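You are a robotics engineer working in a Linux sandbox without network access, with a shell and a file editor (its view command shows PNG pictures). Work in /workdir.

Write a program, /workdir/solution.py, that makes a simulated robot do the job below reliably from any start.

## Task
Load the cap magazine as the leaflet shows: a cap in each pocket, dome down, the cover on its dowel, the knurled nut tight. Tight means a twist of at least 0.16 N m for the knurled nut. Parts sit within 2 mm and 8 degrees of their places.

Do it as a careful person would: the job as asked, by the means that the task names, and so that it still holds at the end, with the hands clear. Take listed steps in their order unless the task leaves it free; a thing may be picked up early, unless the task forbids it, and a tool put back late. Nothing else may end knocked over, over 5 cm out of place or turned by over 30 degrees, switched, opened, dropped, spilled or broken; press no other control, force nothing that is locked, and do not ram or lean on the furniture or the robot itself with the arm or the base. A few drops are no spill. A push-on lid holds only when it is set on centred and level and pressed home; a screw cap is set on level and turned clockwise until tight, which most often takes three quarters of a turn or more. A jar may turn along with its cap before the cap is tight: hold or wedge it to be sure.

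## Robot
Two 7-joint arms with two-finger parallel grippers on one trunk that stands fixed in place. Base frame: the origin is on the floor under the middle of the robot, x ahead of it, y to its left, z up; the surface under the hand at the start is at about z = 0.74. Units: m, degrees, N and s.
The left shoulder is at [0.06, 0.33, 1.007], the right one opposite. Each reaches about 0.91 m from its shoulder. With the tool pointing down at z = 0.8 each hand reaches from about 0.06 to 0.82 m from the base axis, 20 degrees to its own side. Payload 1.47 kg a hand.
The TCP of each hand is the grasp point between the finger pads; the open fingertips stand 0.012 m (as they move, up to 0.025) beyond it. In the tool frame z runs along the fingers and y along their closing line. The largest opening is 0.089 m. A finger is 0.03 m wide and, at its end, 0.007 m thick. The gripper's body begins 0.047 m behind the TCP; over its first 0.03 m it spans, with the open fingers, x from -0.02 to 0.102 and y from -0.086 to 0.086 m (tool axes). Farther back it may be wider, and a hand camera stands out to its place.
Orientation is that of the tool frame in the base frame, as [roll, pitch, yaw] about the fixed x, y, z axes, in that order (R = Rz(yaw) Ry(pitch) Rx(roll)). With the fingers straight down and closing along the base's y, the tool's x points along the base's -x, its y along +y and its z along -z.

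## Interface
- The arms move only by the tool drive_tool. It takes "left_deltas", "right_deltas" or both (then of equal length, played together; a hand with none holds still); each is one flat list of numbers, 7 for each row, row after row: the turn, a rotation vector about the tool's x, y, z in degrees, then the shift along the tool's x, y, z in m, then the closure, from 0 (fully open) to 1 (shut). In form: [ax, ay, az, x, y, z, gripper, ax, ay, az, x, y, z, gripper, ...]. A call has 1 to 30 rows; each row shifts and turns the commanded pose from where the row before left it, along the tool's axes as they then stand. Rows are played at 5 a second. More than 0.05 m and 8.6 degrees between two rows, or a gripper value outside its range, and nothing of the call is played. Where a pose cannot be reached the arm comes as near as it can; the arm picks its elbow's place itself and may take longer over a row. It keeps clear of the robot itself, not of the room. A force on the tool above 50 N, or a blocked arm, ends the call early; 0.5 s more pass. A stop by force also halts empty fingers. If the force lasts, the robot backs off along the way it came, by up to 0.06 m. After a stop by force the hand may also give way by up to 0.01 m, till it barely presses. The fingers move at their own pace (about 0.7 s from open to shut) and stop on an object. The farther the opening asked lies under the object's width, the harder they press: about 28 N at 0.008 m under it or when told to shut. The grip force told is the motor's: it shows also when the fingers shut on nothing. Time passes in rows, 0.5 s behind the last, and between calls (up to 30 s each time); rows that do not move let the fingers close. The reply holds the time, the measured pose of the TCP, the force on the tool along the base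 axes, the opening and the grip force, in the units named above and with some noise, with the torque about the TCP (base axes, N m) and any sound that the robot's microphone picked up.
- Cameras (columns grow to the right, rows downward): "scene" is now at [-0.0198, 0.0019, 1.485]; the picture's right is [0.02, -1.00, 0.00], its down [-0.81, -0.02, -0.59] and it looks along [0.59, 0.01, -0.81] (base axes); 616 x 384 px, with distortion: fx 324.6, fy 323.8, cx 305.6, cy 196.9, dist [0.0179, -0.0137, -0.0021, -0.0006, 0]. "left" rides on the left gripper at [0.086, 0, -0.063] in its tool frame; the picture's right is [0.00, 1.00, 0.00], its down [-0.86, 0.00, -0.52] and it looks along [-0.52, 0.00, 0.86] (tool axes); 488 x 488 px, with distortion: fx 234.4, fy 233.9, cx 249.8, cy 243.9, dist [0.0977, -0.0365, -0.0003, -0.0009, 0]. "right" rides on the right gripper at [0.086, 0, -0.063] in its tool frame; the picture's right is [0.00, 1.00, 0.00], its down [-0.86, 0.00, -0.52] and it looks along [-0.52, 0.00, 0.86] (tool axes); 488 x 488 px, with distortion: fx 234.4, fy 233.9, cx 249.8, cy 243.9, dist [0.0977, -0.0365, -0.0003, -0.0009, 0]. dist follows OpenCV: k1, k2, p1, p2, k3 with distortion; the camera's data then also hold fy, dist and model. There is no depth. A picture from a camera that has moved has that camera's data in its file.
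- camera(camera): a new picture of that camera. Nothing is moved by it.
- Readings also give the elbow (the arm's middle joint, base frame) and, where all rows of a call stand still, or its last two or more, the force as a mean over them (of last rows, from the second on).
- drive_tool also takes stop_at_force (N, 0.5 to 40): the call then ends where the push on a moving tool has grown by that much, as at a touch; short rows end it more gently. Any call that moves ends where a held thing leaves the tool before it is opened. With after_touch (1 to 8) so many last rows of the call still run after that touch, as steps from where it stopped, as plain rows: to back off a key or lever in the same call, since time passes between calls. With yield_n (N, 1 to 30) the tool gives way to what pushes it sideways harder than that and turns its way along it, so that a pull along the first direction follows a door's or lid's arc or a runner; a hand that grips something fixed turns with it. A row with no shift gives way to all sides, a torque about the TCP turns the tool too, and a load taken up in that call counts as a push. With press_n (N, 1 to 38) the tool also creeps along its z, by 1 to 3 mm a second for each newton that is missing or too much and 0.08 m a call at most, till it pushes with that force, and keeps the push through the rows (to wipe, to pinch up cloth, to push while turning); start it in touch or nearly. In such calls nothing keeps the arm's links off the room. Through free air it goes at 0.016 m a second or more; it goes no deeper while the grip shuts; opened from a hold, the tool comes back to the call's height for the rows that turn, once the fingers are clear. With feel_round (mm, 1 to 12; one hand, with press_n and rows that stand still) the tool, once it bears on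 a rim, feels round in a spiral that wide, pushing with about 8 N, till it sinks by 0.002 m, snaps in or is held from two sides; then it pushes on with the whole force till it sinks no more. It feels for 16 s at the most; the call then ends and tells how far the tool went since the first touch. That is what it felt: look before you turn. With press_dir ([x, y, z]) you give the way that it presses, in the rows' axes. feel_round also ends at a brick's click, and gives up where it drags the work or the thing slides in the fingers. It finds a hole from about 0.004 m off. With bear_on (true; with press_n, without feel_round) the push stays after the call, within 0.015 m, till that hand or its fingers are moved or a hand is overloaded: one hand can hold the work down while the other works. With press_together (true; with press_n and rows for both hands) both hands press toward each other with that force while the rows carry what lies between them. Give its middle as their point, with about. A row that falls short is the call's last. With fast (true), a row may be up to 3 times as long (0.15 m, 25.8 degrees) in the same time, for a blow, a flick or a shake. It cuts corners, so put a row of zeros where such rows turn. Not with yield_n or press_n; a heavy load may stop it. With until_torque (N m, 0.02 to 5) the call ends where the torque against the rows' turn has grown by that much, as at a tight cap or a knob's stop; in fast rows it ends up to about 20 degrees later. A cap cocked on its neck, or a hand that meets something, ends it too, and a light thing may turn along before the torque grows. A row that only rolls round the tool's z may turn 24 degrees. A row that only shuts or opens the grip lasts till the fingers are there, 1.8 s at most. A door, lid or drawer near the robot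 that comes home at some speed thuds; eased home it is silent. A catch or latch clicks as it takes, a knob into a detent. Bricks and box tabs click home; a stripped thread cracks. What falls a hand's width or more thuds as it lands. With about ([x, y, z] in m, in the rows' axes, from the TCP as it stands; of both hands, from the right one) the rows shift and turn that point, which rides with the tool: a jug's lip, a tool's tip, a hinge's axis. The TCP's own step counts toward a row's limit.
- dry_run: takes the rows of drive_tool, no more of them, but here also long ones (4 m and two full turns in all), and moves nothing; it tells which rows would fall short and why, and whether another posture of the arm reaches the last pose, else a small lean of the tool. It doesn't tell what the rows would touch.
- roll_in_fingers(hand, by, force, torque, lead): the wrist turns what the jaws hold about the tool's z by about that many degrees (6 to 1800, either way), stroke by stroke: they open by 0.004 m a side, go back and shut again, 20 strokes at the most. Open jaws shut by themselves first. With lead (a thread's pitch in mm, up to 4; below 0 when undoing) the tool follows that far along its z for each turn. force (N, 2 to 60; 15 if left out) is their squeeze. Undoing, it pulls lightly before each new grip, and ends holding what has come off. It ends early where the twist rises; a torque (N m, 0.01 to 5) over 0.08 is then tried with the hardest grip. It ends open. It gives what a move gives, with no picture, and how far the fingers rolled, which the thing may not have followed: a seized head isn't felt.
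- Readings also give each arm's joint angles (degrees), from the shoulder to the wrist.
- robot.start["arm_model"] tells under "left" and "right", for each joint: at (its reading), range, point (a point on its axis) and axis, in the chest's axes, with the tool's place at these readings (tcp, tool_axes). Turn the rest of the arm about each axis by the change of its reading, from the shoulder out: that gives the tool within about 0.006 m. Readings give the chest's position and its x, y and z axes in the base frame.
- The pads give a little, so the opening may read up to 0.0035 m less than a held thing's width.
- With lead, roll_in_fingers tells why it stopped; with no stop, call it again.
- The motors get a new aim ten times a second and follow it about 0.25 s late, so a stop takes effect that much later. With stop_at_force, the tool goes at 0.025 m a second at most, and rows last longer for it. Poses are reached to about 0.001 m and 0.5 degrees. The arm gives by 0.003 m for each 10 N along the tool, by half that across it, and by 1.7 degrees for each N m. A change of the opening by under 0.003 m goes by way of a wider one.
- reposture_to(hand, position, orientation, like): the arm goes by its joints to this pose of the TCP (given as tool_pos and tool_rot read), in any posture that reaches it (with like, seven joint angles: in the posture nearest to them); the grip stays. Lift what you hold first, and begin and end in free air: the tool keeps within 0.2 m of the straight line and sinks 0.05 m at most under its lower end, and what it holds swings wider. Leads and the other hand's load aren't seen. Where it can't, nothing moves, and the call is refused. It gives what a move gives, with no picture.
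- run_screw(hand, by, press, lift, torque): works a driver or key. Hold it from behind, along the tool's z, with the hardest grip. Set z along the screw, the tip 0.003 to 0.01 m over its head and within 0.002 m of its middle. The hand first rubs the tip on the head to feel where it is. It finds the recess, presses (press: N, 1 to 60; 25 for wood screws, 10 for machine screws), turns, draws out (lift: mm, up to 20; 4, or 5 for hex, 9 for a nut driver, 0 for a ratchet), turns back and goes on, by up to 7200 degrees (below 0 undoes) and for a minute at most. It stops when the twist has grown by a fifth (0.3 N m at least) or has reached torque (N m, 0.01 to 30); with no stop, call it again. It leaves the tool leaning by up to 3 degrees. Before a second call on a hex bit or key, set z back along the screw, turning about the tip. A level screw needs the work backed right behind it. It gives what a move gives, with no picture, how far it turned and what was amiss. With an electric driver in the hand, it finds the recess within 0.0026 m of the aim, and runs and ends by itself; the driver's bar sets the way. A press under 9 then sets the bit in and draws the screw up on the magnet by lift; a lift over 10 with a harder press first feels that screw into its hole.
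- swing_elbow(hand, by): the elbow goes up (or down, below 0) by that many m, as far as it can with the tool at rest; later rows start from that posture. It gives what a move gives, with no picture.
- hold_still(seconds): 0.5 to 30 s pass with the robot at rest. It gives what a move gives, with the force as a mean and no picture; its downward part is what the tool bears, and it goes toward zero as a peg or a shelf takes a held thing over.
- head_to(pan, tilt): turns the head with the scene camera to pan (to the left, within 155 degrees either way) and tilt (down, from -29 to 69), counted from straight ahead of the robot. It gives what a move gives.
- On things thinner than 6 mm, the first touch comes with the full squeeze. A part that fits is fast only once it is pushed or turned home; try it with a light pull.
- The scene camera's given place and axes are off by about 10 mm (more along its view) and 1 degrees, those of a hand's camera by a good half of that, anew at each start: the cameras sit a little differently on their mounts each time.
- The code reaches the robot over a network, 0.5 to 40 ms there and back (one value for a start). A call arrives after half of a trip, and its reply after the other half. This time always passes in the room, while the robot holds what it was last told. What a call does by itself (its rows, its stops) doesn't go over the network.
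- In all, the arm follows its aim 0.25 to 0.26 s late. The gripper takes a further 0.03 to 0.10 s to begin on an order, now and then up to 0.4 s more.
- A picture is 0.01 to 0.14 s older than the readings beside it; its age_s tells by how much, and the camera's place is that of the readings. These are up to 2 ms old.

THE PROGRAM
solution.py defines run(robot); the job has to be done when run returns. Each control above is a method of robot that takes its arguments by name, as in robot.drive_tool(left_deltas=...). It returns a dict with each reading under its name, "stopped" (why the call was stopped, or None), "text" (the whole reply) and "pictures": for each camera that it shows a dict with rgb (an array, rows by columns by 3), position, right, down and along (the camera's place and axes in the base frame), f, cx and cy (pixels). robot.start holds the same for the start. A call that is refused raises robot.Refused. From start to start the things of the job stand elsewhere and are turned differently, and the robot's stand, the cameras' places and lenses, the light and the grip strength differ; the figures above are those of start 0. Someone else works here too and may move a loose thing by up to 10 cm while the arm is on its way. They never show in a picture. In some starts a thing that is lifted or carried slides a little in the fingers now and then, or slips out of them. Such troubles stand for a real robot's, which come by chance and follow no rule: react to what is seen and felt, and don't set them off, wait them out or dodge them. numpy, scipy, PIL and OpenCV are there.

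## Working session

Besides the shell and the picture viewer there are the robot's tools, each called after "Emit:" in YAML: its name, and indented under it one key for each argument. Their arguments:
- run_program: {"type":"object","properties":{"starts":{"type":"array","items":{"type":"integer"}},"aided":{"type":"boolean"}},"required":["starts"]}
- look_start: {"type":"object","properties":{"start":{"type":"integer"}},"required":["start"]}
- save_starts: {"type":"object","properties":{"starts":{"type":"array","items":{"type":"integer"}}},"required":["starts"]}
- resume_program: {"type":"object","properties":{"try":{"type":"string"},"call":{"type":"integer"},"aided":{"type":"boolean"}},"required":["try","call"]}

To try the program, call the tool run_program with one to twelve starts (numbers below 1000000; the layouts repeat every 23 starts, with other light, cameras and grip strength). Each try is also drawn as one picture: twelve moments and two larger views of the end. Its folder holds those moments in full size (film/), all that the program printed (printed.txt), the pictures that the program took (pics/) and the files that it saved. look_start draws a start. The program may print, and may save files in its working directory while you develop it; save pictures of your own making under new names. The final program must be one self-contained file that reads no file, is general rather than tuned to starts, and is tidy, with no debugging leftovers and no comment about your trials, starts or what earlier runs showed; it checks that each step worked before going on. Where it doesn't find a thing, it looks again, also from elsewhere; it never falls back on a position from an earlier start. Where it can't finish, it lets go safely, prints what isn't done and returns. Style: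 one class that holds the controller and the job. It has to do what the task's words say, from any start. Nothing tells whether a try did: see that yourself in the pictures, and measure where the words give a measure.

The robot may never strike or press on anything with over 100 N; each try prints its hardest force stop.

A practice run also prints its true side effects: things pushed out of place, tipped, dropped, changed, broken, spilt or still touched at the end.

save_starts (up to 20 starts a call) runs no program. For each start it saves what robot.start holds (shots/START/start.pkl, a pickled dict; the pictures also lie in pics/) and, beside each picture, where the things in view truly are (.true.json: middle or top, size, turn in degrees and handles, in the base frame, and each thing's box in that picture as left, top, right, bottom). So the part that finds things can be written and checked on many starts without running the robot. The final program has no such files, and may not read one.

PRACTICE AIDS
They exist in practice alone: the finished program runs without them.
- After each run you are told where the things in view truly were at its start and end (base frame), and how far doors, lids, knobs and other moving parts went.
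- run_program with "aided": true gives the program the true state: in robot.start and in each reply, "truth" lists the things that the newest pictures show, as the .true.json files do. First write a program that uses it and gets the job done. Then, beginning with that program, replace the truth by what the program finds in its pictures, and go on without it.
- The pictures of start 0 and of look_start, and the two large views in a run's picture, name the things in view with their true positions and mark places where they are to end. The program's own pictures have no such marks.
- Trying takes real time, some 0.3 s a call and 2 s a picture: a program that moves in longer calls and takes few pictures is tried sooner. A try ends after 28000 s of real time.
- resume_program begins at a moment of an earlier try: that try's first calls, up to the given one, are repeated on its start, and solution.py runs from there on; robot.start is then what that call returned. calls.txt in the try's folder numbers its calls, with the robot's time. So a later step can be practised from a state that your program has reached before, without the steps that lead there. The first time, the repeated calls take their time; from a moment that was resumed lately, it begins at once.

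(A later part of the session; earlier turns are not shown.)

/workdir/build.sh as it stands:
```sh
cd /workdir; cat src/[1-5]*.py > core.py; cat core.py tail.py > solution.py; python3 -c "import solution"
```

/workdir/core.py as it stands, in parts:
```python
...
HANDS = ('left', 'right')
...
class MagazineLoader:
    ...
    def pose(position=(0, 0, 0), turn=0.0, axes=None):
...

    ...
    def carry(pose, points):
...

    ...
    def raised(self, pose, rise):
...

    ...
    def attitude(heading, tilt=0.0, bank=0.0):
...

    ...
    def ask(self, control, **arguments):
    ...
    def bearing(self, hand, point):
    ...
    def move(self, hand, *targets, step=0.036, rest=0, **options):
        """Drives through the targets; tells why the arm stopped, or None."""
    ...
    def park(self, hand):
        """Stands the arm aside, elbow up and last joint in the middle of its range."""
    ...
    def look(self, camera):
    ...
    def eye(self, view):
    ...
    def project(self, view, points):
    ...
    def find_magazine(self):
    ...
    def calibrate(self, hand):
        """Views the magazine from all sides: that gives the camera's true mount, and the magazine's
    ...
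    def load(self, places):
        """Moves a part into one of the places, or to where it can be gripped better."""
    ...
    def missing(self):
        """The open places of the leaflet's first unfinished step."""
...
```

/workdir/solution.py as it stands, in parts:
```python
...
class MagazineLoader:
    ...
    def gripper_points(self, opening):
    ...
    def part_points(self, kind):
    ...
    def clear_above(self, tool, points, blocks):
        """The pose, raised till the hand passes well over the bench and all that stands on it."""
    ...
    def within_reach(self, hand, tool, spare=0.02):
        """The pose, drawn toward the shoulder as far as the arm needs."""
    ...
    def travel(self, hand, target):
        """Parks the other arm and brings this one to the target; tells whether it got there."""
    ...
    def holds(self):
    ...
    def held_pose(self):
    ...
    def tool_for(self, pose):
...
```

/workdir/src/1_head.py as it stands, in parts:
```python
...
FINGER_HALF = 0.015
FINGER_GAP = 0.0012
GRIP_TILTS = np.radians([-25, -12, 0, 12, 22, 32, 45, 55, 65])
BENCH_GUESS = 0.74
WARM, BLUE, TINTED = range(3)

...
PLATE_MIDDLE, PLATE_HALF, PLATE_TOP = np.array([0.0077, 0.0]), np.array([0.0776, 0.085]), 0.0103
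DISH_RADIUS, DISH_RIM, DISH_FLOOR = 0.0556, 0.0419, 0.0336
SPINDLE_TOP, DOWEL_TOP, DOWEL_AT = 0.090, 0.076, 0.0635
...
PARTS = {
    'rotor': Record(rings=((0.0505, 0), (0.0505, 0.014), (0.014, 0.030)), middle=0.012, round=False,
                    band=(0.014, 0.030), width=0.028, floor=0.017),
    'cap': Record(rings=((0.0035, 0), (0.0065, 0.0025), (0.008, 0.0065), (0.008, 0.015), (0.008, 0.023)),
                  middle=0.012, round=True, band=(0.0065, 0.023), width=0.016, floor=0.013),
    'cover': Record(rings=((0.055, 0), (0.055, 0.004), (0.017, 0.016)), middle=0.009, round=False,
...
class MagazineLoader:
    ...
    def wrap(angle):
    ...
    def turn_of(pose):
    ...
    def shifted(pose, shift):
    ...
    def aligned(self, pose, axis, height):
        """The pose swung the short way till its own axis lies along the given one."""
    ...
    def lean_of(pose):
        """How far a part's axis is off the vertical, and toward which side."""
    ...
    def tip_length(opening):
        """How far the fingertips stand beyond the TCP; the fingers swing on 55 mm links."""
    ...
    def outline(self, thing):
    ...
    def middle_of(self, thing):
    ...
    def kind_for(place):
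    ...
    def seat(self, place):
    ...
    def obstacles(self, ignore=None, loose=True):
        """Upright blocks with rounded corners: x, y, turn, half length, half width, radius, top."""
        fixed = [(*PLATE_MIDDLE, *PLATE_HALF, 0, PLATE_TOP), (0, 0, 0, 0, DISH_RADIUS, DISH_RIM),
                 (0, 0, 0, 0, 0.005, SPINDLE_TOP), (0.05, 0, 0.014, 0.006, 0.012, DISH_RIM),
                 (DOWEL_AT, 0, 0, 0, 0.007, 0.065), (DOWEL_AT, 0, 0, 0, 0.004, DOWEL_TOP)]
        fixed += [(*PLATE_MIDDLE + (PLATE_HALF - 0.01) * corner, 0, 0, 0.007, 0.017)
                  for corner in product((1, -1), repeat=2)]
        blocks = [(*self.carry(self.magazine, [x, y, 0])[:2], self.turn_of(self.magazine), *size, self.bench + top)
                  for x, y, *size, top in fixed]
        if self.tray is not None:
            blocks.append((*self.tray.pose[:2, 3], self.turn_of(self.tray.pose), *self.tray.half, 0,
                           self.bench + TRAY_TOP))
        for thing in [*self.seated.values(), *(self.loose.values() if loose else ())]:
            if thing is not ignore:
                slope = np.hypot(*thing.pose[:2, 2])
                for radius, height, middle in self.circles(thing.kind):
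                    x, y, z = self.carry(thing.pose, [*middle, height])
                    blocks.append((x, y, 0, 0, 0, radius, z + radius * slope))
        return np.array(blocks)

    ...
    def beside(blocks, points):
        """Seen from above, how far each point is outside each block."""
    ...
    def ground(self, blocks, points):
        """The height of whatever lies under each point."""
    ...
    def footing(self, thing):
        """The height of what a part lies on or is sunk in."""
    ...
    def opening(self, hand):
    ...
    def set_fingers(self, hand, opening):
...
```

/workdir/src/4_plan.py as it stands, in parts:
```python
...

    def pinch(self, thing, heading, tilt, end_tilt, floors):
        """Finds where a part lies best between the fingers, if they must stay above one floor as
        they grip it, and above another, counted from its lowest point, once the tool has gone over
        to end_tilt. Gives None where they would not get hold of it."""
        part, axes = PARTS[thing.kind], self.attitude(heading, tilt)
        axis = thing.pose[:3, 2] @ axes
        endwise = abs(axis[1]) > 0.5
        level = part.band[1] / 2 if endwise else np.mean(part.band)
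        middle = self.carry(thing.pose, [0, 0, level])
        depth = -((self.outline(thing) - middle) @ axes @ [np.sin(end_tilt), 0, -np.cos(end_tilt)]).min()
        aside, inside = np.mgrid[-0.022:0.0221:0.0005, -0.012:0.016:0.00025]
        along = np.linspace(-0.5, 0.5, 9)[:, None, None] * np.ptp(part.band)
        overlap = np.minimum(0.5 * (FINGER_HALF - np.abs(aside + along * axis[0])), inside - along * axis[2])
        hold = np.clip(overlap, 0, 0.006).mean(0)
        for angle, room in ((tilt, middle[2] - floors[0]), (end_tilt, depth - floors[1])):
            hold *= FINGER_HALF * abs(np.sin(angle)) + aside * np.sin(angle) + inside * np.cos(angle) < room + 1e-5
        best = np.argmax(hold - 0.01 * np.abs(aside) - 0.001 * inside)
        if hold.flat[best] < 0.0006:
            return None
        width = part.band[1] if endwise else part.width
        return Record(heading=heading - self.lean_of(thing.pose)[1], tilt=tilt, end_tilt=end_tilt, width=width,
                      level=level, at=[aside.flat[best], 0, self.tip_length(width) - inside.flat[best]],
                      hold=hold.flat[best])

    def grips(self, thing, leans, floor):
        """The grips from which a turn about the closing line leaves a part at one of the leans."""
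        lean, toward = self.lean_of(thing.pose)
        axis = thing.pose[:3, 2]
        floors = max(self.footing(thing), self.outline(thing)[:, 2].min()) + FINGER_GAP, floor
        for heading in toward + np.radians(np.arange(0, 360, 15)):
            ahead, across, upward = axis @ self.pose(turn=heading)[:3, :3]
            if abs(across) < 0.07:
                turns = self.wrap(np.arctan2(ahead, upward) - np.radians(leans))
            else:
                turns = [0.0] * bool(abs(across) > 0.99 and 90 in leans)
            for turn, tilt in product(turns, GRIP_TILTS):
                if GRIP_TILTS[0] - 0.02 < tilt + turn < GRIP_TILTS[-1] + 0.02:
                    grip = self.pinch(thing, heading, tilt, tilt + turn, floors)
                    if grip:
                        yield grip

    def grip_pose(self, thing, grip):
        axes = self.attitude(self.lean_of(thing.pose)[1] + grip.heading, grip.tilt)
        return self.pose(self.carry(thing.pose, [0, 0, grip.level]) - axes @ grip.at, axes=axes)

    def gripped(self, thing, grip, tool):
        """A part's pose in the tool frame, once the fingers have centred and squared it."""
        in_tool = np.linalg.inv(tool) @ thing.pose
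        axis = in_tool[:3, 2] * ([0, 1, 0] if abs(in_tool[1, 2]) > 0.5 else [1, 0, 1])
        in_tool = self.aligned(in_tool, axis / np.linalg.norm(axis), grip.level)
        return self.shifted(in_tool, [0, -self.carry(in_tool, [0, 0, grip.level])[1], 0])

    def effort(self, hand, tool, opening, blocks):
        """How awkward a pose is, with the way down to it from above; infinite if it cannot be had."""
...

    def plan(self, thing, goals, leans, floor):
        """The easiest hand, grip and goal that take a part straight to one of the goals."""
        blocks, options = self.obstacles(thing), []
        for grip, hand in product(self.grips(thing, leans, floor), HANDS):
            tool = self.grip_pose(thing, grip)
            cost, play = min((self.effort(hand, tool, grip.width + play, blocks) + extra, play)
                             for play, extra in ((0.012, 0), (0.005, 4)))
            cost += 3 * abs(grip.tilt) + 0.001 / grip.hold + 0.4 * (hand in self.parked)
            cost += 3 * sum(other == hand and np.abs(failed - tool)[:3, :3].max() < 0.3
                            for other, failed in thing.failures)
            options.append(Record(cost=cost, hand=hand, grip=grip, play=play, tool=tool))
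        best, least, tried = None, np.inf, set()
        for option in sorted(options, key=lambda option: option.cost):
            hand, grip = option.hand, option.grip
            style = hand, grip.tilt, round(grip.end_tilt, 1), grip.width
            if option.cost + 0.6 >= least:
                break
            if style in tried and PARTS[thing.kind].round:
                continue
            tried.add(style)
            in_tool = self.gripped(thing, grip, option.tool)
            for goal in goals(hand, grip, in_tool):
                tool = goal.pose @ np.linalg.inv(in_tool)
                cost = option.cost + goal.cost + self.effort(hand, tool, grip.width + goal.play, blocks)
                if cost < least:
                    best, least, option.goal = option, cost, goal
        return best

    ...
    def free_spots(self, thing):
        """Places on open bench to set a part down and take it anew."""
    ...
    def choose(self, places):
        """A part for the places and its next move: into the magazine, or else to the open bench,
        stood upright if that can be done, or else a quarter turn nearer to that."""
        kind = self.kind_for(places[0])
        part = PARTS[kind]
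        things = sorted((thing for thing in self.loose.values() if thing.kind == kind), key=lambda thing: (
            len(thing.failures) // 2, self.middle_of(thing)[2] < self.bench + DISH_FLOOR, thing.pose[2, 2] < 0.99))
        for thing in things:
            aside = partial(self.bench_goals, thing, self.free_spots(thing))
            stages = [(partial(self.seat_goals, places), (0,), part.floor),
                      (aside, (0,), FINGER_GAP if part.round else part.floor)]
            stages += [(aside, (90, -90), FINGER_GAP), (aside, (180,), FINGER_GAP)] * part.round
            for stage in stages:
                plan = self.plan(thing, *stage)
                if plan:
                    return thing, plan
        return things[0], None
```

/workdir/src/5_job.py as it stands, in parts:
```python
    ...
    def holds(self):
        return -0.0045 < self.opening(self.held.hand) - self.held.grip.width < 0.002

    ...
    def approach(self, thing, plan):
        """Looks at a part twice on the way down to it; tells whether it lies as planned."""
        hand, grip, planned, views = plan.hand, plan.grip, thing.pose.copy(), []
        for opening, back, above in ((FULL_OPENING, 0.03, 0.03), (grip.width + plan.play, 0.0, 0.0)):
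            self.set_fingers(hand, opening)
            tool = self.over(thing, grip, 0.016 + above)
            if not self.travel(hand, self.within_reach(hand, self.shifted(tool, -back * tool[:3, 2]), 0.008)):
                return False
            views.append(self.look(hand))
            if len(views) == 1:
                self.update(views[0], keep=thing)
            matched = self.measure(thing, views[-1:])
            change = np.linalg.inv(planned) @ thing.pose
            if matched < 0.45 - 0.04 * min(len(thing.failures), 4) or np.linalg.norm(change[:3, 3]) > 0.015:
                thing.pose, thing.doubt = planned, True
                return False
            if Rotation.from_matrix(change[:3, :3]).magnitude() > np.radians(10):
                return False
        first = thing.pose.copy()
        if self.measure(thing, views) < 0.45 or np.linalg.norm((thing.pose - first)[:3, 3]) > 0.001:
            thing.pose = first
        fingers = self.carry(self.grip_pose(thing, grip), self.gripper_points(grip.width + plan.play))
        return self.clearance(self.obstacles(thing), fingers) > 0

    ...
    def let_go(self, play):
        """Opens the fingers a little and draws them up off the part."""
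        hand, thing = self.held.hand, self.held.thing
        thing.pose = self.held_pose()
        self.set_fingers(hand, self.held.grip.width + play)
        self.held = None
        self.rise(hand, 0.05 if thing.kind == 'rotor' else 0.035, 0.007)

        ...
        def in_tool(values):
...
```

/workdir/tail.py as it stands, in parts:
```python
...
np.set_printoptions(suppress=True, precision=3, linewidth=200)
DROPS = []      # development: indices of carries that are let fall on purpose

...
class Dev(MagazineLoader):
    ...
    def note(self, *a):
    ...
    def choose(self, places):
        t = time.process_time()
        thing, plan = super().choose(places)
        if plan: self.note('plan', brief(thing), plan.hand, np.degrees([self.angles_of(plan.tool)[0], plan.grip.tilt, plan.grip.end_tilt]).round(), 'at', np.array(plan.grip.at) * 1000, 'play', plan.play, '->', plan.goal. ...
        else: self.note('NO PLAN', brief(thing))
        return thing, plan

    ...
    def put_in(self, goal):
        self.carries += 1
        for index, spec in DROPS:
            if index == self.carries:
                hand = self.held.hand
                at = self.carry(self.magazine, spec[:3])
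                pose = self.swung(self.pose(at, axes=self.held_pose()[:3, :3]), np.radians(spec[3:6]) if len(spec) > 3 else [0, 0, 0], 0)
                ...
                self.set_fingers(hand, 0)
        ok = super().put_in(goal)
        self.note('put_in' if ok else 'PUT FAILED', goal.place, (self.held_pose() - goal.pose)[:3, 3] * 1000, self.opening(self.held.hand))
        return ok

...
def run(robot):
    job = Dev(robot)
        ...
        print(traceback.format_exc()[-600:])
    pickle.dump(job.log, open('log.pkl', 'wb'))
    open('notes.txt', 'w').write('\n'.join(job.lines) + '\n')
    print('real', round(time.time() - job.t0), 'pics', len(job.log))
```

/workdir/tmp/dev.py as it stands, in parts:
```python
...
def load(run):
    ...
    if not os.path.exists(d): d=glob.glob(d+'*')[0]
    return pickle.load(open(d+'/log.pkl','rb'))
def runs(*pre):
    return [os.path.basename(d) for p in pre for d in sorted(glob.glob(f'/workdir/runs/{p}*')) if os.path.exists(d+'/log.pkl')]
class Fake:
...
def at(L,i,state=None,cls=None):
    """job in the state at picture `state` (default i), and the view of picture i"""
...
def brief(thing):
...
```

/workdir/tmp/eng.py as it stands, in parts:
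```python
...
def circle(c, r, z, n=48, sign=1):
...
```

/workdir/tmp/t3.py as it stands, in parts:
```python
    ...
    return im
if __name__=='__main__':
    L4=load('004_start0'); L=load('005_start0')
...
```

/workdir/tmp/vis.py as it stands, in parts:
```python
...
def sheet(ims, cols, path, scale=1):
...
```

View /workdir/tmp/o.png

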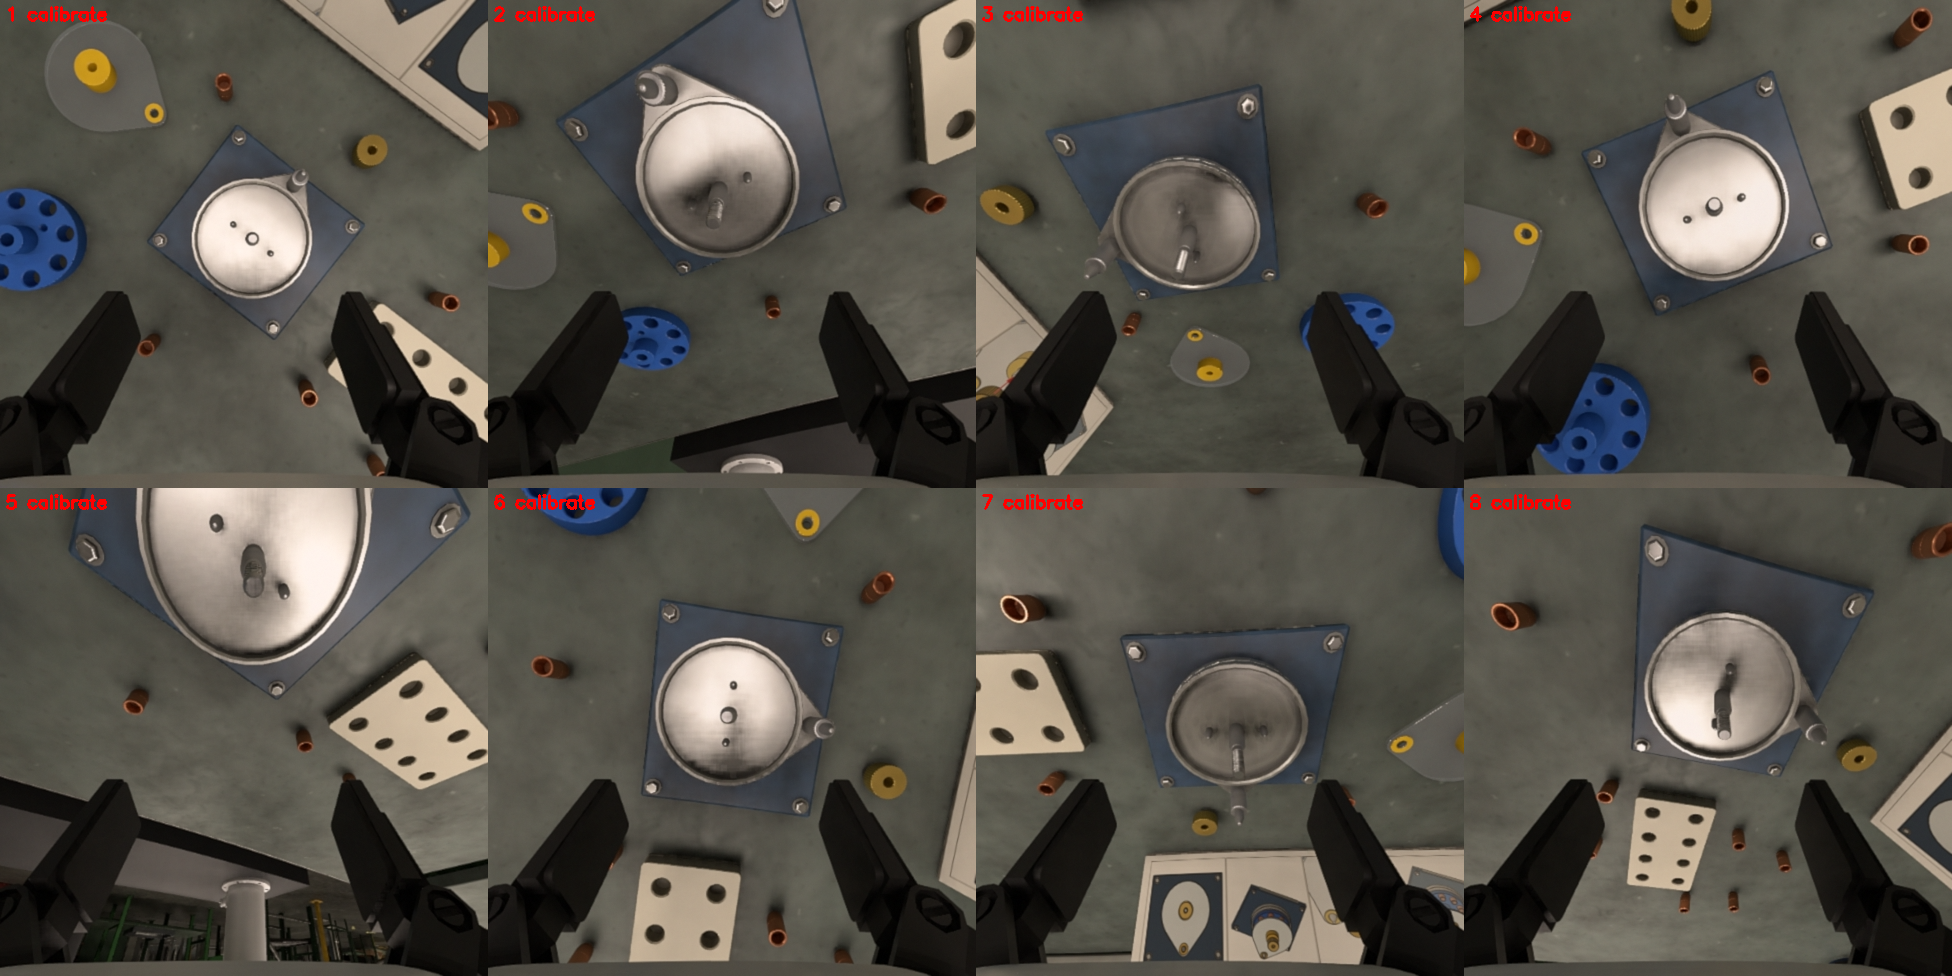

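```bash
cd /workdir; python3 - <<'EOF'
p='tail.py'; s=open(p).read()
s=s.replace("    pickle.dump(job.log, open('log.pkl', 'wb'))\n","    for k in range(0, len(job.log), 40): pickle.dump(job.log[k:k + 40], open('log%d.pkl' % (k // 40), 'wb'))\n")
open(p,'w').write(s)
p='tmp/dev.py'; s=open(p).read()
s=s.replace("    return pickle.load(open(d+'/log.pkl','rb'))","    return [e for f in sorted(glob.glob(d+'/log*.pkl')) for e in pickle.load(open(f,'rb'))]")
s=s.replace("os.path.exists(d+'/log.pkl')","glob.glob(d+'/log*.pkl')")
open(p,'w').write(s)
EOF
cat tmp/mkres.py; cat core.py tail.py > solution.py; cat >> solution.py <<'EOF'

def side(self):
    for hand in HANDS: self.park(hand)
    self.find_magazine(); self.magazine = self.calibrate('right')
    for roll, tilt, d in ((0, 88, 0.2), (40, 88, 0.2), (-40, 88, 0.2), (0,75,0.2)):
        for back in (0.17,):
            b = self.bearing('right', self.magazine[:3, 3]) + np.radians(roll)
            p = self.magazine[:3, 3] - back * np.array([np.cos(b), np.sin(b), 0]) + [0, 0, 0.085]
            axes = self.attitude(b, np.radians(tilt), 0) @ self.pose(turn=np.pi / 2 * (1 if roll <= 0 else -1))[:3, :3]
            tool = self.pose(p + [0, 0, 0.02], axes=axes)
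            self.move('right', self.raised(self.tool('right'), 0.93 - self.tool('right')[2, 3]))
            try:
                self.ask('reposture_to', hand='right', position=(p + [0, 0, 0.1]).tolist(), orientation=Rotation.from_matrix(axes).as_euler('xyz', degrees=True).tolist())
                self.move('right', tool, stop_at_force=5); self.look('right')
            except self.robot.Refused as e: print('refused', roll)
Dev.run = side
EOF
```

```text
"""usage: mkres.py RUN PIC body.py -> writes solution.py that resumes at that picture's state; prints the call number"""
import sys, pickle, base64, glob, zlib
run, pic, body = sys.argv[1], int(sys.argv[2]), open(sys.argv[3]).read()
d = glob.glob(f'/workdir/runs/{run}*')[0]
L = pickle.load(open(d + '/log.pkl', 'rb'))
cams = [l.split()[0] for l in open(d + '/calls.txt') if l.split() and l.split()[-1] == 'camera']
cams = cams[len(cams) - len(L):]
state = pickle.loads(L[pic]['state']); state.pop('now'); state.pop('t0', None); state['calls'] = int(cams[pic])
src = open('/workdir/core.py').read() + open('/workdir/tail.py').read()
src += '\n\nimport base64, zlib\nSTATE = %r\n' % base64.b64encode(zlib.compress(pickle.dumps(state))).decode()
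src += 'def resume(job):\n    job.__dict__.update(pickle.loads(zlib.decompress(base64.b64decode(STATE))))\n    self = job\n'
src += ''.join('    ' + l + '\n' for l in body.splitlines())
src += 'Dev.run = resume\n'
open('/workdir/solution.py', 'w').write(src)
print('try', d.split('/')[-1], 'call', cams[pic])
```

```bash
cd /workdir; sed -i "s#^L = pickle.load.*#L = [e for f in sorted(glob.glob(d + '/log*.pkl')) for e in pickle.load(open(f, 'rb'))]#" tmp/mkres.py; cat core.py tail.py > solution.py; cat >> solution.py <<'EOF'

def side(self):
    for hand in HANDS: self.park(hand)
    self.find_magazine(); self.magazine = self.calibrate('right')
    for roll, turn in ((0, 160), (35, 160), (-30, 160)):
        b = self.bearing('right', self.magazine[:3, 3]) + np.radians(roll)
        p = self.magazine[:3, 3] - 0.12 * np.array([np.cos(b), np.sin(b), 0]) + [0, 0, 0.10]
        axes = self.attitude(b, np.radians(65), 0) @ self.pose(turn=np.radians(turn))[:3, :3]
        tool = self.pose(p, axes=axes)
        self.move('right', self.raised(self.tool('right'), 0.93 - self.tool('right')[2, 3]))
        try:
            self.ask('reposture_to', hand='right', position=(p + [0, 0, 0.12]).tolist(), orientation=Rotation.from_matrix(axes).as_euler('xyz', degrees=True).tolist())
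            self.move('right', tool, stop_at_force=5); v = self.look('right'); print(v.position)
        except self.robot.Refused as e: print('refused', roll)
Dev.run = side
EOF
```

```text
(no output)
```

Emit:
run_program:
  starts: [3]
  aided: true

```text
start 3: the program ran to its end; ended at 67 s after 32 calls; force stops 0; side effects: none; picture: runs/017_start3/film.png
truly, at the start (base frame, m): blue rotor middle [0.503, 0.221, 0.755], turned -111.0 degrees; clear cover middle [0.643, 0.384, 0.748], turned 10.0 degrees; domed copper cap middle [0.669, 0.263, 0.751], turned 5.0 degrees; domed copper cap middle [0.419, -0.227, 0.751], turned 24.0 degrees; domed copper cap middle [0.53, -0.166, 0.751], turned 63.0 degrees; domed copper cap middle [0.511, 0.071, 0.751], turned 118.0 degrees; domed copper cap middle [0.665, -0.329, 0.751], turned -51.0 degrees; domed copper cap middle [0.785, 0.004, 0.751], turned -3.0 degrees; domed copper cap middle [0.644, 0.183, 0.751], turned 158.0 degrees; domed copper cap middle [0.666, -0.152, 0.751], turned -52.0 degrees; knurled nut middle [0.75, 0.211, 0.749], turned -60.0 degrees
truly, at the end (base frame, m): blue rotor middle [0.503, 0.221, 0.755], turned -111.0 degrees; clear cover middle [0.643, 0.384, 0.748], turned 10.0 degrees; domed copper cap middle [0.669, 0.263, 0.751], turned 5.0 degrees; domed copper cap middle [0.419, -0.227, 0.751], turned 24.0 degrees; domed copper cap middle [0.53, -0.166, 0.751], turned 63.0 degrees; domed copper cap middle [0.511, 0.071, 0.751], turned 118.0 degrees; domed copper cap middle [0.665, -0.329, 0.751], turned -51.0 degrees; domed copper cap middle [0.785, 0.004, 0.751], turned -3.0 degrees; domed copper cap middle [0.644, 0.183, 0.751], turned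 158.0 degrees; domed copper cap middle [0.666, -0.152, 0.751], turned -52.0 degrees; knurled nut middle [0.75, 0.211, 0.749], turned -60.0 degrees; leaflet middle [0.946, 0.151, 0.873], turned -86.0 degrees
[ 0.466 -0.091  0.792]
[ 0.576 -0.156  0.794]
[0.416 0.006 0.794]
real 55 pics 12
```

```bash
cd /workdir/tmp; cat > s1.py <<'EOF'
from dev import *
L=load('017_start3'); ims=[]
for i in (9,10,11):
    j,v=at(L,i); k=5
    im=cv2.resize(v.rgb,None,fx=k,fy=k,interpolation=cv2.INTER_CUBIC)
    im=(255*(im/255.)**0.6).astype(np.uint8)
    o=j.carry(np.linalg.inv(j.magazine),j.eye(v)[0]); side=np.array([-o[1],o[0],0])/np.hypot(*o[:2])
    for r in np.arange(-60,61,10):
        for h in (10.3,20,30,40):
            u=j.project(v,j.carry(j.magazine,side*r/1000+[0,0,h/1000]))[0]; cv2.circle(im,tuple(np.round((u+.5)*k-.5).astype(int)),2,(0,255,0) if r else (255,0,0),-1)
    c=(j.project(v,j.carry(j.magazine,[0,0,.03]))[0]*k).astype(int)
    im=cv2.copyMakeBorder(im,600,600,600,600,0)[c[1]:c[1]+1200,c[0]:c[0]+1200]
    up=j.project(v,j.carry(j.magazine,[[0,0,0],[0,0,.05]])); d=up[1]-up[0]; a=np.degrees(np.arctan2(d[0],-d[1]))
    ims.append(cv2.warpAffine(im,cv2.getRotationMatrix2D((600,600),a,1),(1200,1200))[350:850])
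sheet(ims,1,'/workdir/tmp/o.png',1)
EOF
python3 s1.py
```

```text
(no output)
```

View /workdir/tmp/o.png

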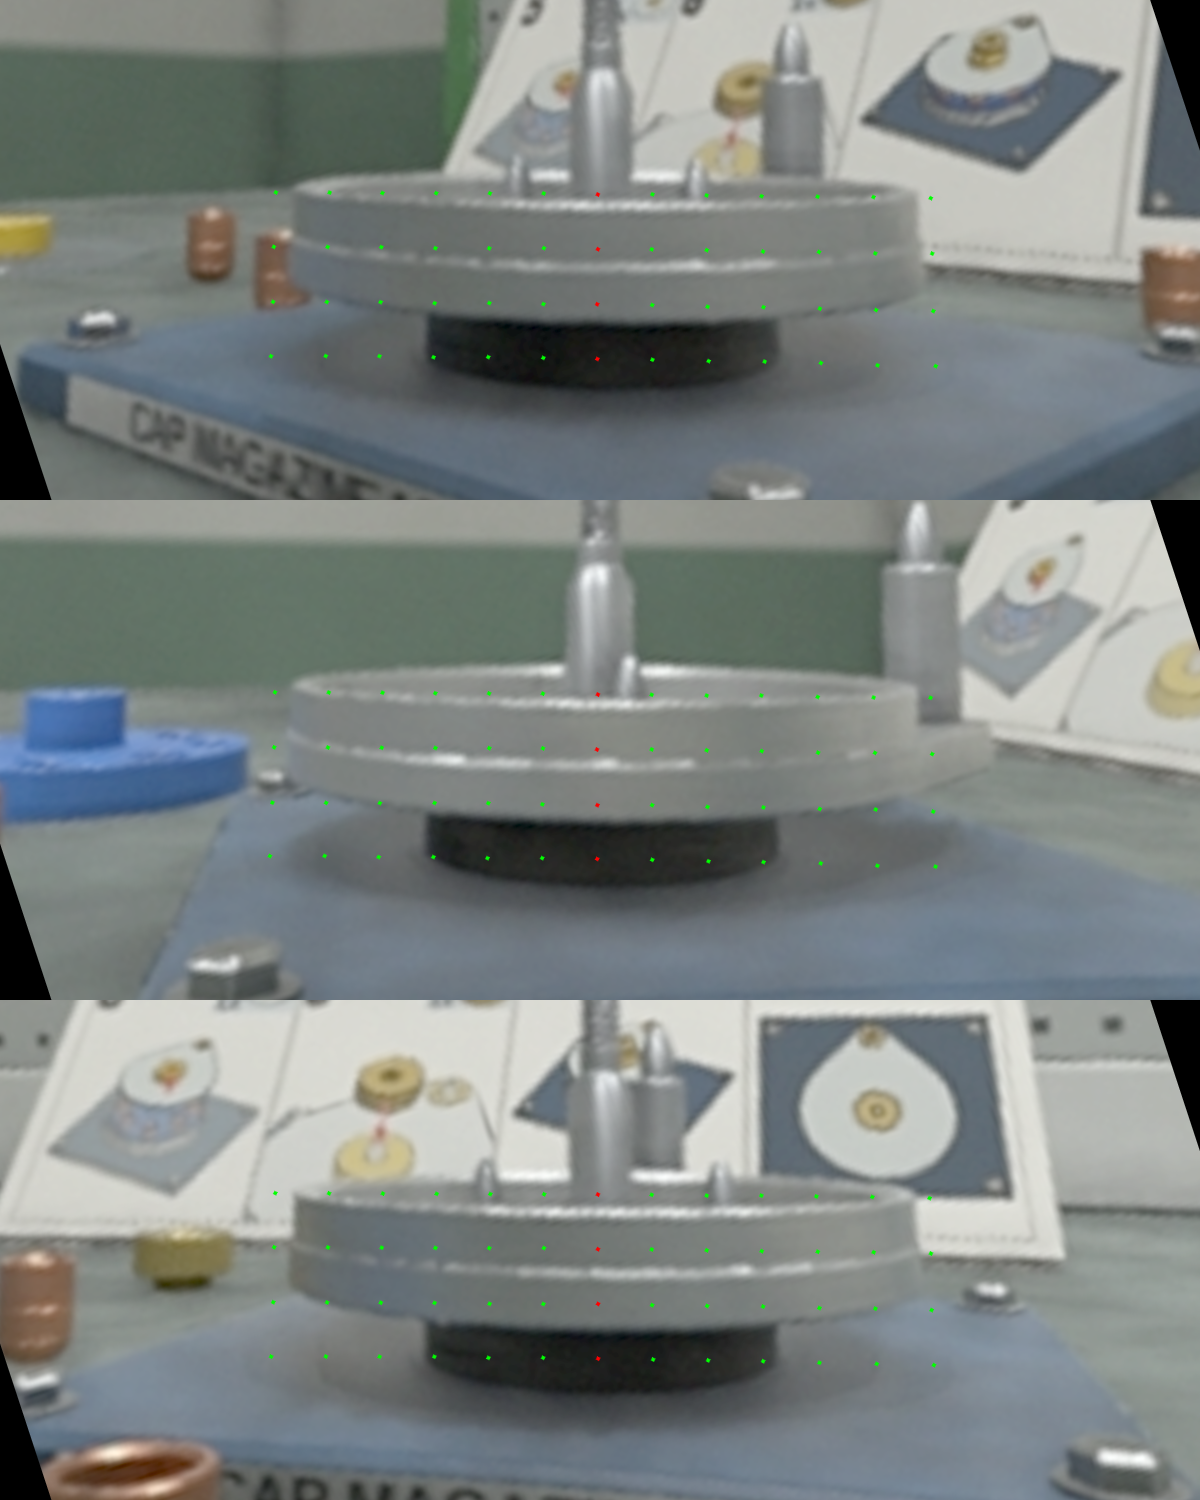

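```bash
cd /workdir; python3 - <<'EOF'
p='src/1_head.py'; s=open(p).read()
old=s[s.index("        fixed = [(*PLATE_MIDDLE"):s.index("        if self.tray is not None:\n            blocks.append")]
new='''        fixed = [(*PLATE_MIDDLE, 0, *PLATE_HALF, 0, PLATE_TOP), (0, 0, 0, 0, 0, DISH_RADIUS, DISH_RIM),
                 (0, 0, 0, 0, 0, 0.005, SPINDLE_TOP), (0.0395, 0, np.pi / 4, 0.017, 0.017, 0.01, DISH_FLOOR),
                 (DOWEL_AT, 0, 0, 0, 0, 0.007, 0.064), (DOWEL_AT, 0, 0, 0, 0, 0.004, DOWEL_TOP)]
        fixed += [(*PLATE_MIDDLE + (PLATE_HALF - 0.01) * corner, 0, 0, 0, 0.006, 0.016)
                  for corner in product((1, -1), repeat=2)]
        blocks = [(*self.carry(self.magazine, [x, y, 0])[:2], self.turn_of(self.magazine) + turn, *size,
                   self.bench + top) for x, y, turn, *size, top in fixed]
'''
s=s.replace(old,new); open(p,'w').write(s)

p='src/4_plan.py'; s=open(p).read()
s=s.replace('''    def pinch(self, thing, heading, tilt, end_tilt, floors):
        """Finds where a part lies best between the fingers, if they must stay above one floor as
        they grip it, and above another, counted from its lowest point, once the tool has gone over
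        to end_tilt. Gives None where they would not get hold of it."""''','''    def pinch(self, thing, heading, tilt, end_tilt, floors, offset):
        """Finds where a part lies best between the fingers, at least offset off their middle, if they
        must stay above one floor as they grip it, and above another, counted from its lowest point,
        once the tool has gone over to end_tilt. Gives None where they would not get hold of it."""''')
s=s.replace("hold = np.clip(overlap, 0, 0.006).mean(0)\n","hold = np.clip(overlap, 0, 0.006).mean(0) * (aside * offset >= offset ** 2)\n")
s=s.replace("def grips(self, thing, leans, floor):","def grips(self, thing, leans, floor, offsets):")
s=s.replace("for turn, tilt in product(turns, GRIP_TILTS):","for turn, tilt, offset in product(turns, GRIP_TILTS, offsets):")
s=s.replace("grip = self.pinch(thing, heading, tilt, tilt + turn, floors)","grip = self.pinch(thing, heading, tilt, tilt + turn, floors, offset)")
s=s.replace("def plan(self, thing, goals, leans, floor):","def plan(self, thing, goals, leans, floor, offsets):")
s=s.replace("self.grips(thing, leans, floor), HANDS","self.grips(thing, leans, floor, offsets), HANDS")
s=s.replace('''            for stage in stages:
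                plan = self.plan(thing, *stage)
''','''            for offsets, stage in product(((0,), OFF_CENTRE), stages):
                plan = self.plan(thing, *stage, offsets)
''')
open(p,'w').write(s)
p='src/1_head.py'; s=open(p).read()
s=s.replace("BENCH_GUESS = 0.74\n","OFF_CENTRE = (0.006, -0.006, 0.009, -0.009, 0.012, -0.012, 0.015, -0.015)\nBENCH_GUESS = 0.74\n"); open(p,'w').write(s)
EOF
sh build.sh; cd tmp; cat > p3.py <<'EOF'
from dev import *
import time
def world(rng):
    j=core.MagazineLoader(Fake()); x=rng.choice([.575,.625,.625]); y=rng.choice([-.1,-.05,.05,.1])
    j.magazine=j.pose([x,y,.7405]); j.tray=Record(pose=j.pose([x-.014,y-.232,0]),half=np.array([.049,.089]))
    j.leaflet=Record(pose=j.pose([x+rng.uniform(.185,.24),y+rng.uniform(-.08,.08),j.bench],rng.uniform(-.1,.1)),half=.22); j.parked={'right'}
    def put(p,k): j.seated[p]=Record(number=20+k,kind=j.kind_for(p),pose=j.seat(p),doubt=False,failures=[])
    put('rotor',0); n=rng.integers(0,8)
    for k,p in enumerate((7,0,1,6,2,3,4)[:n]): put(p,k+1)
    return j
def free(j,thing,level,kind):
    pts=j.outline(thing); b=j.obstacles(thing); b=b[b[:,6]>level+1e-4].copy()
    if level<j.bench+.02: b[np.isclose(b[:,5],core.DISH_RADIUS),5]-=0.002
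    if (np.maximum(j.beside(b,pts),pts[:,2]-b[:,6:])<0).any(): return False
    behind,aside,h=j.carry(np.linalg.inv(j.leaflet.pose),pts).T
    return not ((behind>0.003+h*.45)&(np.abs(aside)<.22)).any()
def sample(rng,where,kind='cap'):
    j=world(rng); thing=Record(number=1,kind=kind,doubt=False,failures=[]); j.loose={1:thing}
    if kind=='nut':
        for k,p in enumerate((7,0,1,6,2,3,4,5,'cover')): j.seated[p]=Record(number=30+k,kind=j.kind_for(p),pose=j.seat(p),doubt=False,failures=[])
    level=j.bench+{'bench':0,'plate':core.PLATE_TOP,'rotor':core.DISH_FLOOR+.014,'tray':.014,'cover':core.DISH_FLOOR+.034}[where]
    while True:
        rel=[rng.uniform(-.16,.24),rng.uniform(-.34,.2),0] if where in('bench','tray') else [rng.uniform(-.09,.09),rng.uniform(-.09,.09),0]
        p=j.magazine[:3,3]+rel; lean=np.radians(rng.choice([90,90,90,90,90,26,0,180] if kind=='cap' else [0,0,180,180,90])+1e-3); to=rng.uniform(0,6.28)
        thing.pose=j.aligned(j.pose(p),np.array([np.sin(lean)*np.cos(to),np.sin(lean)*np.sin(to),np.cos(lean)]),0.012)
        thing.pose=j.raised(thing.pose,level-j.outline(thing)[:,2].min())
        on=lambda: abs(j.ground(j.obstacles(thing),j.middle_of(thing)[None])[0]-level)<1e-3
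        if not (on() and free(j,thing,level,kind)): continue
        if rng.random()<.6:
            a=to+rng.choice([1,-1])*np.pi/2+rng.normal()*.3
            for _ in range(rng.integers(10,80)):
                old=thing.pose; thing.pose=j.shifted(old,[.001*np.cos(a),.001*np.sin(a),0])
                if not (on() and free(j,thing,level,kind)): thing.pose=old; break
        return j,thing
if __name__=='__main__':
    rng=np.random.default_rng(int(sys.argv[1])); kind=sys.argv[3] if len(sys.argv)>3 else 'cap'
    for where in (('bench','plate','rotor','tray') if kind=='cap' else ('bench','plate','cover')):
        bad=0; worst=0; N=int(sys.argv[2])
        for _ in range(N):
            j,thing=sample(rng,where,kind); t=time.process_time(); thing,plan=j.choose(j.missing()); worst=max(worst,time.process_time()-t)
            if plan is None: bad+=1; print('   NO PLAN',where,brief(thing),((j.middle_of(thing)-j.magazine[:3,3])*1000).round(),'r %.0f'%(1000*np.hypot(*(j.middle_of(thing)-j.magazine[:3,3])[:2])),j.magazine[:2,3],'leaflet %.0f'%(1000*j.carry(np.linalg.inv(j.leaflet.pose),j.middle_of(thing))[0]),len(j.seated))
        print(where,bad,'of',N,'cpu %.1f'%worst,flush=True)
EOF
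OMP_NUM_THREADS=1 python3 p3.py 0 60
```

```text
   NO PLAN bench cap#1(598.0 -192.4 748.5 lean 90 to -40 turn 50) [ -27. -142.    8.] r 145 [ 0.625 -0.05 ] leaflet -256 3
   NO PLAN bench cap#1(554.9 46.3 748.4 lean 90 to 60 turn -30) [-70.  -4.   8.] r 70 [0.625 0.05 ] leaflet -293 8
   NO PLAN bench cap#1(610.5 -183.8 748.5 lean 90 to -69 turn 21) [  36. -234.    8.] r 236 [0.575 0.05 ] leaflet -188 2
   NO PLAN bench cap#1(552.3 14.4 748.4 lean 90 to -165 turn -75) [-23. -86.   8.] r 89 [0.575 0.1  ] leaflet -255 6
   NO PLAN bench cap#1(856.9 236.0 748.5 lean 90 to -89 turn 1) [232. 186.   8.] r 297 [0.625 0.05 ] leaflet 10 3
   NO PLAN bench cap#1(504.0 11.2 748.5 lean 90 to -103 turn -13) [-71. -39.   8.] r 81 [0.575 0.05 ] leaflet -306 2
   NO PLAN bench cap#1(546.2 -242.9 748.5 lean 90 to 110 turn 20) [ -29. -143.    8.] r 146 [ 0.575 -0.1  ] leaflet -249 3
bench 7 of 60 cpu 0.8
   NO PLAN plate cap#1(653.7 158.3 758.8 lean 90 to 116 turn 26) [29. 58. 18.] r 65 [0.625 0.1  ] leaflet -164 2
   NO PLAN plate cap#1(693.5 -78.4 758.8 lean 90 to 174 turn 84) [ 69. -28.  18.] r 74 [ 0.625 -0.05 ] leaflet -131 8
   NO PLAN plate cap#1(634.9 -66.4 758.8 lean 90 to -7 turn 83) [60. 34. 18.] r 69 [ 0.575 -0.1  ] leaflet -169 6
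   NO PLAN plate cap#1(569.5 -14.5 763.1 lean 26 to 1 turn -0) [-56.  36.  23.] r 66 [ 0.625 -0.05 ] leaflet -288 6
   NO PLAN plate cap#1(690.2 71.9 763.1 lean 26 to -3 turn 0) [ 65. -28.  23.] r 71 [0.625 0.1  ] leaflet -119 4
   NO PLAN plate cap#1(649.8 108.3 763.1 lean 26 to -46 turn 3) [25. 58. 23.] r 63 [0.625 0.05 ] leaflet -210 2
   NO PLAN plate cap#1(615.2 166.7 758.8 lean 90 to -127 turn -37) [-10.  67.  18.] r 67 [0.625 0.1  ] leaflet -215 2
   NO PLAN plate cap#1(694.4 84.4 763.1 lean 26 to 177 turn 0) [69. 34. 23.] r 77 [0.625 0.05 ] leaflet -153 8
   NO PLAN plate cap#1(702.1 28.3 758.8 lean 90 to -5 turn 85) [ 77. -22.  18.] r 80 [0.625 0.05 ] leaflet -113 2
plate 9 of 60 cpu 5.4
   NO PLAN rotor cap#1(664.7 51.5 800.4 lean 26 to 148 turn 3) [40.  2. 60.] r 40 [0.625 0.05 ] leaflet -147 7
   NO PLAN rotor cap#1(645.1 114.6 796.1 lean 90 to -81 turn 9) [20. 15. 56.] r 25 [0.625 0.1  ] leaflet -173 8
rotor 2 of 60 cpu 4.5
tray 0 of 60 cpu 0.6
```

```bash
cd /workdir; python3 - <<'EOF'
p='src/4_plan.py'; s=open(p).read()
old=s[s.index("    def pinch("):s.index("    def grip_pose(")]
new='''    def pinch(self, thing, heading, tilt, end_tilt, floors, offset):
        """Finds where a part lies best between the fingers, at least offset off their middle, if they
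        must stay above one floor as they grip it, and above another, counted from its lowest point,
        once the tool has gone over to end_tilt. Gives None where they would not get hold of it.
        span: the room that it takes between them before they square it; width: afterwards."""
        part, axes = PARTS[thing.kind], self.attitude(heading, tilt)
        axis = thing.pose[:3, 2] @ axes
        endwise = abs(axis[1]) > ENDWISE
        level, width = (part.band[1] / 2, part.band[1]) if endwise else (np.mean(part.band), part.width)
        middle = self.carry(thing.pose, [0, 0, level])
        outline = (self.outline(thing) - middle) @ axes
        depth = -(outline @ [np.sin(end_tilt), 0, -np.cos(end_tilt)]).min()
        aside, inside = np.mgrid[-0.022:0.0221:0.0005, -0.012:0.016:0.00025]
        along = np.linspace(-0.5, 0.5, 9)[:, None, None] * np.ptp(part.band)
        overlap = np.minimum(0.5 * (FINGER_HALF - np.abs(aside + along * axis[0])), inside - along * axis[2])
        hold = np.clip(overlap, 0, 0.006).mean(0) * (aside * offset >= offset ** 2)
        for angle, room in ((tilt, middle[2] - floors[0]), (end_tilt, depth - floors[1])):
            hold *= FINGER_HALF * abs(np.sin(angle)) + aside * np.sin(angle) + inside * np.cos(angle) < room + 1e-5
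        best = np.argmax(hold - 0.01 * np.abs(aside) - 0.001 * inside)
        if hold.flat[best] < 0.0006:
            return None
        low, high = (outline[:, 1].min(), outline[:, 1].max()) if part.round else (-width / 2, width / 2)
        return Record(heading=heading - self.lean_of(thing.pose)[1], tilt=tilt, end_tilt=end_tilt, level=level,
                      width=width, span=max(width, round(high - low, 3)), hold=hold.flat[best],
                      at=[aside.flat[best], -(low + high) / 2, self.tip_length(width) - inside.flat[best]])

    def grips(self, thing, leans, floor, cramped):
        """The grips from which a turn about the closing line leaves a part at one of the leans;
        for a cramped place also those that take it askew or with the edge of the fingers."""
        lean, toward = self.lean_of(thing.pose)
        axis = thing.pose[:3, 2]
        floors = max(self.footing(thing), self.outline(thing)[:, 2].min()) + FINGER_GAP, floor
        for heading in toward + np.radians(np.arange(0, 360, 15)):
            ahead, across, upward = axis @ self.pose(turn=heading)[:3, :3]
            if 0.07 < abs(across) < 0.99 and not (cramped and PARTS[thing.kind].round):
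                continue
            if abs(across) > ENDWISE:
                turns = [0.0] * (90 in leans)
            else:
                turns = self.wrap(np.arctan2(ahead, upward) - np.radians(leans))
            for turn, tilt, offset in product(turns, GRIP_TILTS, GRIP_OFFSETS if cramped else (0,)):
                if GRIP_TILTS[0] - 0.02 < tilt + turn < GRIP_TILTS[-1] + 0.02:
                    grip = self.pinch(thing, heading, tilt, tilt + turn, floors, offset)
                    if grip:
                        yield grip

'''
s=s.replace(old,new)
s=s.replace("if abs(in_tool[1, 2]) > 0.5 else","if abs(in_tool[1, 2]) > ENDWISE else")
s=s.replace("def plan(self, thing, goals, leans, floor, offsets):","def plan(self, thing, goals, leans, floor, cramped):")
s=s.replace("self.grips(thing, leans, floor, offsets), HANDS","self.grips(thing, leans, floor, cramped), HANDS")
s=s.replace("self.effort(hand, tool, grip.width + play, blocks) + extra","self.effort(hand, tool, grip.span + play, blocks) + extra")
s=s.replace("cost += 3 * abs(grip.tilt) + 0.001 / grip.hold + 0.4 * (hand in self.parked)","cost += 3 * abs(grip.tilt) + 0.001 / grip.hold + 600 * (grip.span - grip.width)\n            cost += 0.4 * (hand in self.parked)")
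old=s[s.index("            aside = partial(self.bench_goals, thing"):s.index("        return things[0], None")]
new='''            aside = partial(self.bench_goals, thing, self.free_spots(thing))
            ends = ((0,), (90, -90), (180,)) if part.round else ((0,),)
            stages = [(partial(self.seat_goals, places), (0,), part.floor, False)]
            stages += [(aside, leans, FINGER_GAP if part.round else part.floor, cramped)
                       for cramped, leans in product((False, True), ends)]
            for stage in stages:
                plan = self.plan(thing, *stage)
                if plan:
                    return thing, plan
'''
s=s.replace(old,new)
open(p,'w').write(s)
p='src/1_head.py'; s=open(p).read()
s=s.replace("OFF_CENTRE = (0.006, -0.006, 0.009, -0.009, 0.012, -0.012, 0.015, -0.015)\n","GRIP_OFFSETS = np.array([0, 6, -6, 9, -9, 12, -12, 15, -15]) / 1000\nENDWISE = 0.74\n"); open(p,'w').write(s)
p='src/5_job.py'; s=open(p).read()
s=s.replace("return -0.0045 < self.opening(self.held.hand) - self.held.grip.width < 0.002","return self.held.grip.width - 0.0045 < self.opening(self.held.hand) < self.held.grip.span + 0.002")
s=s.replace("grip.width + plan.play","grip.span + plan.play")
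s=s.replace("self.set_fingers(hand, self.held.grip.width + play)","self.set_fingers(hand, max(self.held.grip.width, self.opening(hand)) + play)")
open(p,'w').write(s)
EOF
sh build.sh; cd tmp; sed -i 's/pts\[:,2\]-b\[:,6:\])<0)/pts[:,2]-b[:,6:])<=0)/' p3.py; OMP_NUM_THREADS=1 python3 p3.py 0 60 > p3a.txt & cd /workdir/tmp;  OMP_NUM_THREADS=1 python3 p3.py 1 60; wait; cat p3a.txt
```

```text
bench 0 of 60 cpu 4.0
plate 0 of 60 cpu 6.8
rotor 0 of 60 cpu 4.4
tray 0 of 60 cpu 0.6
bench 0 of 60 cpu 6.3
plate 0 of 60 cpu 7.9
rotor 0 of 60 cpu 5.5
tray 0 of 60 cpu 0.6
```

```bash
cd /workdir; python3 - <<'EOF'
p='tail.py'; s=open(p).read()
old=s[s.index("        for index, spec in DROPS:"):s.index("        ok = super().put_in(goal)")]
new='''        kind = self.held.thing.kind
        if not hasattr(self, 'rng'): self.rng, self.drops = np.random.default_rng(SEED + int(self.magazine[1, 3] * 1e7) % 100000), dict(DROPS)
        if self.drops.get(kind) and self.holds() and self.rng.random() < (0.6 if kind == 'cap' else 1):
            self.drops[kind] -= 1
            hand, start = self.held.hand, self.held_pose()
            if kind == 'cap':
                r, a = self.rng.uniform(0.02, 0.10), self.rng.uniform(0, 6.28)
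                at = self.carry(self.magazine, [r * np.cos(a), r * np.sin(a), 0.075])
            else:
                way = start[:3, 3] - self.magazine[:3, 3]
                at = self.magazine[:3, 3] + way / np.linalg.norm(way) * self.rng.uniform(*DROP_RANGE)
                at[2] = self.bench + 0.06
            tool = self.tool_for(self.pose(at, axes=goal.pose[:3, :3]))
            points = np.vstack([self.gripper_points(0.03), self.carry(self.held.in_tool, self.part_points(kind))])
            self.travel(hand, self.within_reach(hand, self.clear_above(tool, points, self.obstacles(self.held.thing))))
            self.note('DROPPED ON PURPOSE', kind, (self.held_pose() - self.magazine)[:3, 3] * 1000)
            self.set_fingers(hand, self.held.grip.width + 0.012)
            self.set_fingers(hand, 0)
'''
s=s.replace(old,new).replace("DROPS = []      # development: indices of carries that are let fall on purpose","DROPS = {}      # development: how many carries of each kind are let fall on purpose\nSEED = 0\nDROP_RANGE = (0.0, 0.13)")
s=s.replace("'play', plan.play,","'span', plan.grip.span, 'play', plan.play,")
open(p,'w').write(s)
EOF
sh build.sh; cd tmp; OMP_NUM_THREADS=1 python3 p3.py 0 30 nut; cd ..; sed -i "s/^DROPS = {} /DROPS = {'cap': 4} /" solution.py; grep -n "^DROPS" solution.py
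```

```text
bench 0 of 30 cpu 2.1
plate 0 of 30 cpu 6.0
cover 0 of 30 cpu 0.5
1414:DROPS = {'cap': 4}      # development: how many carries of each kind are let fall on purpose
```

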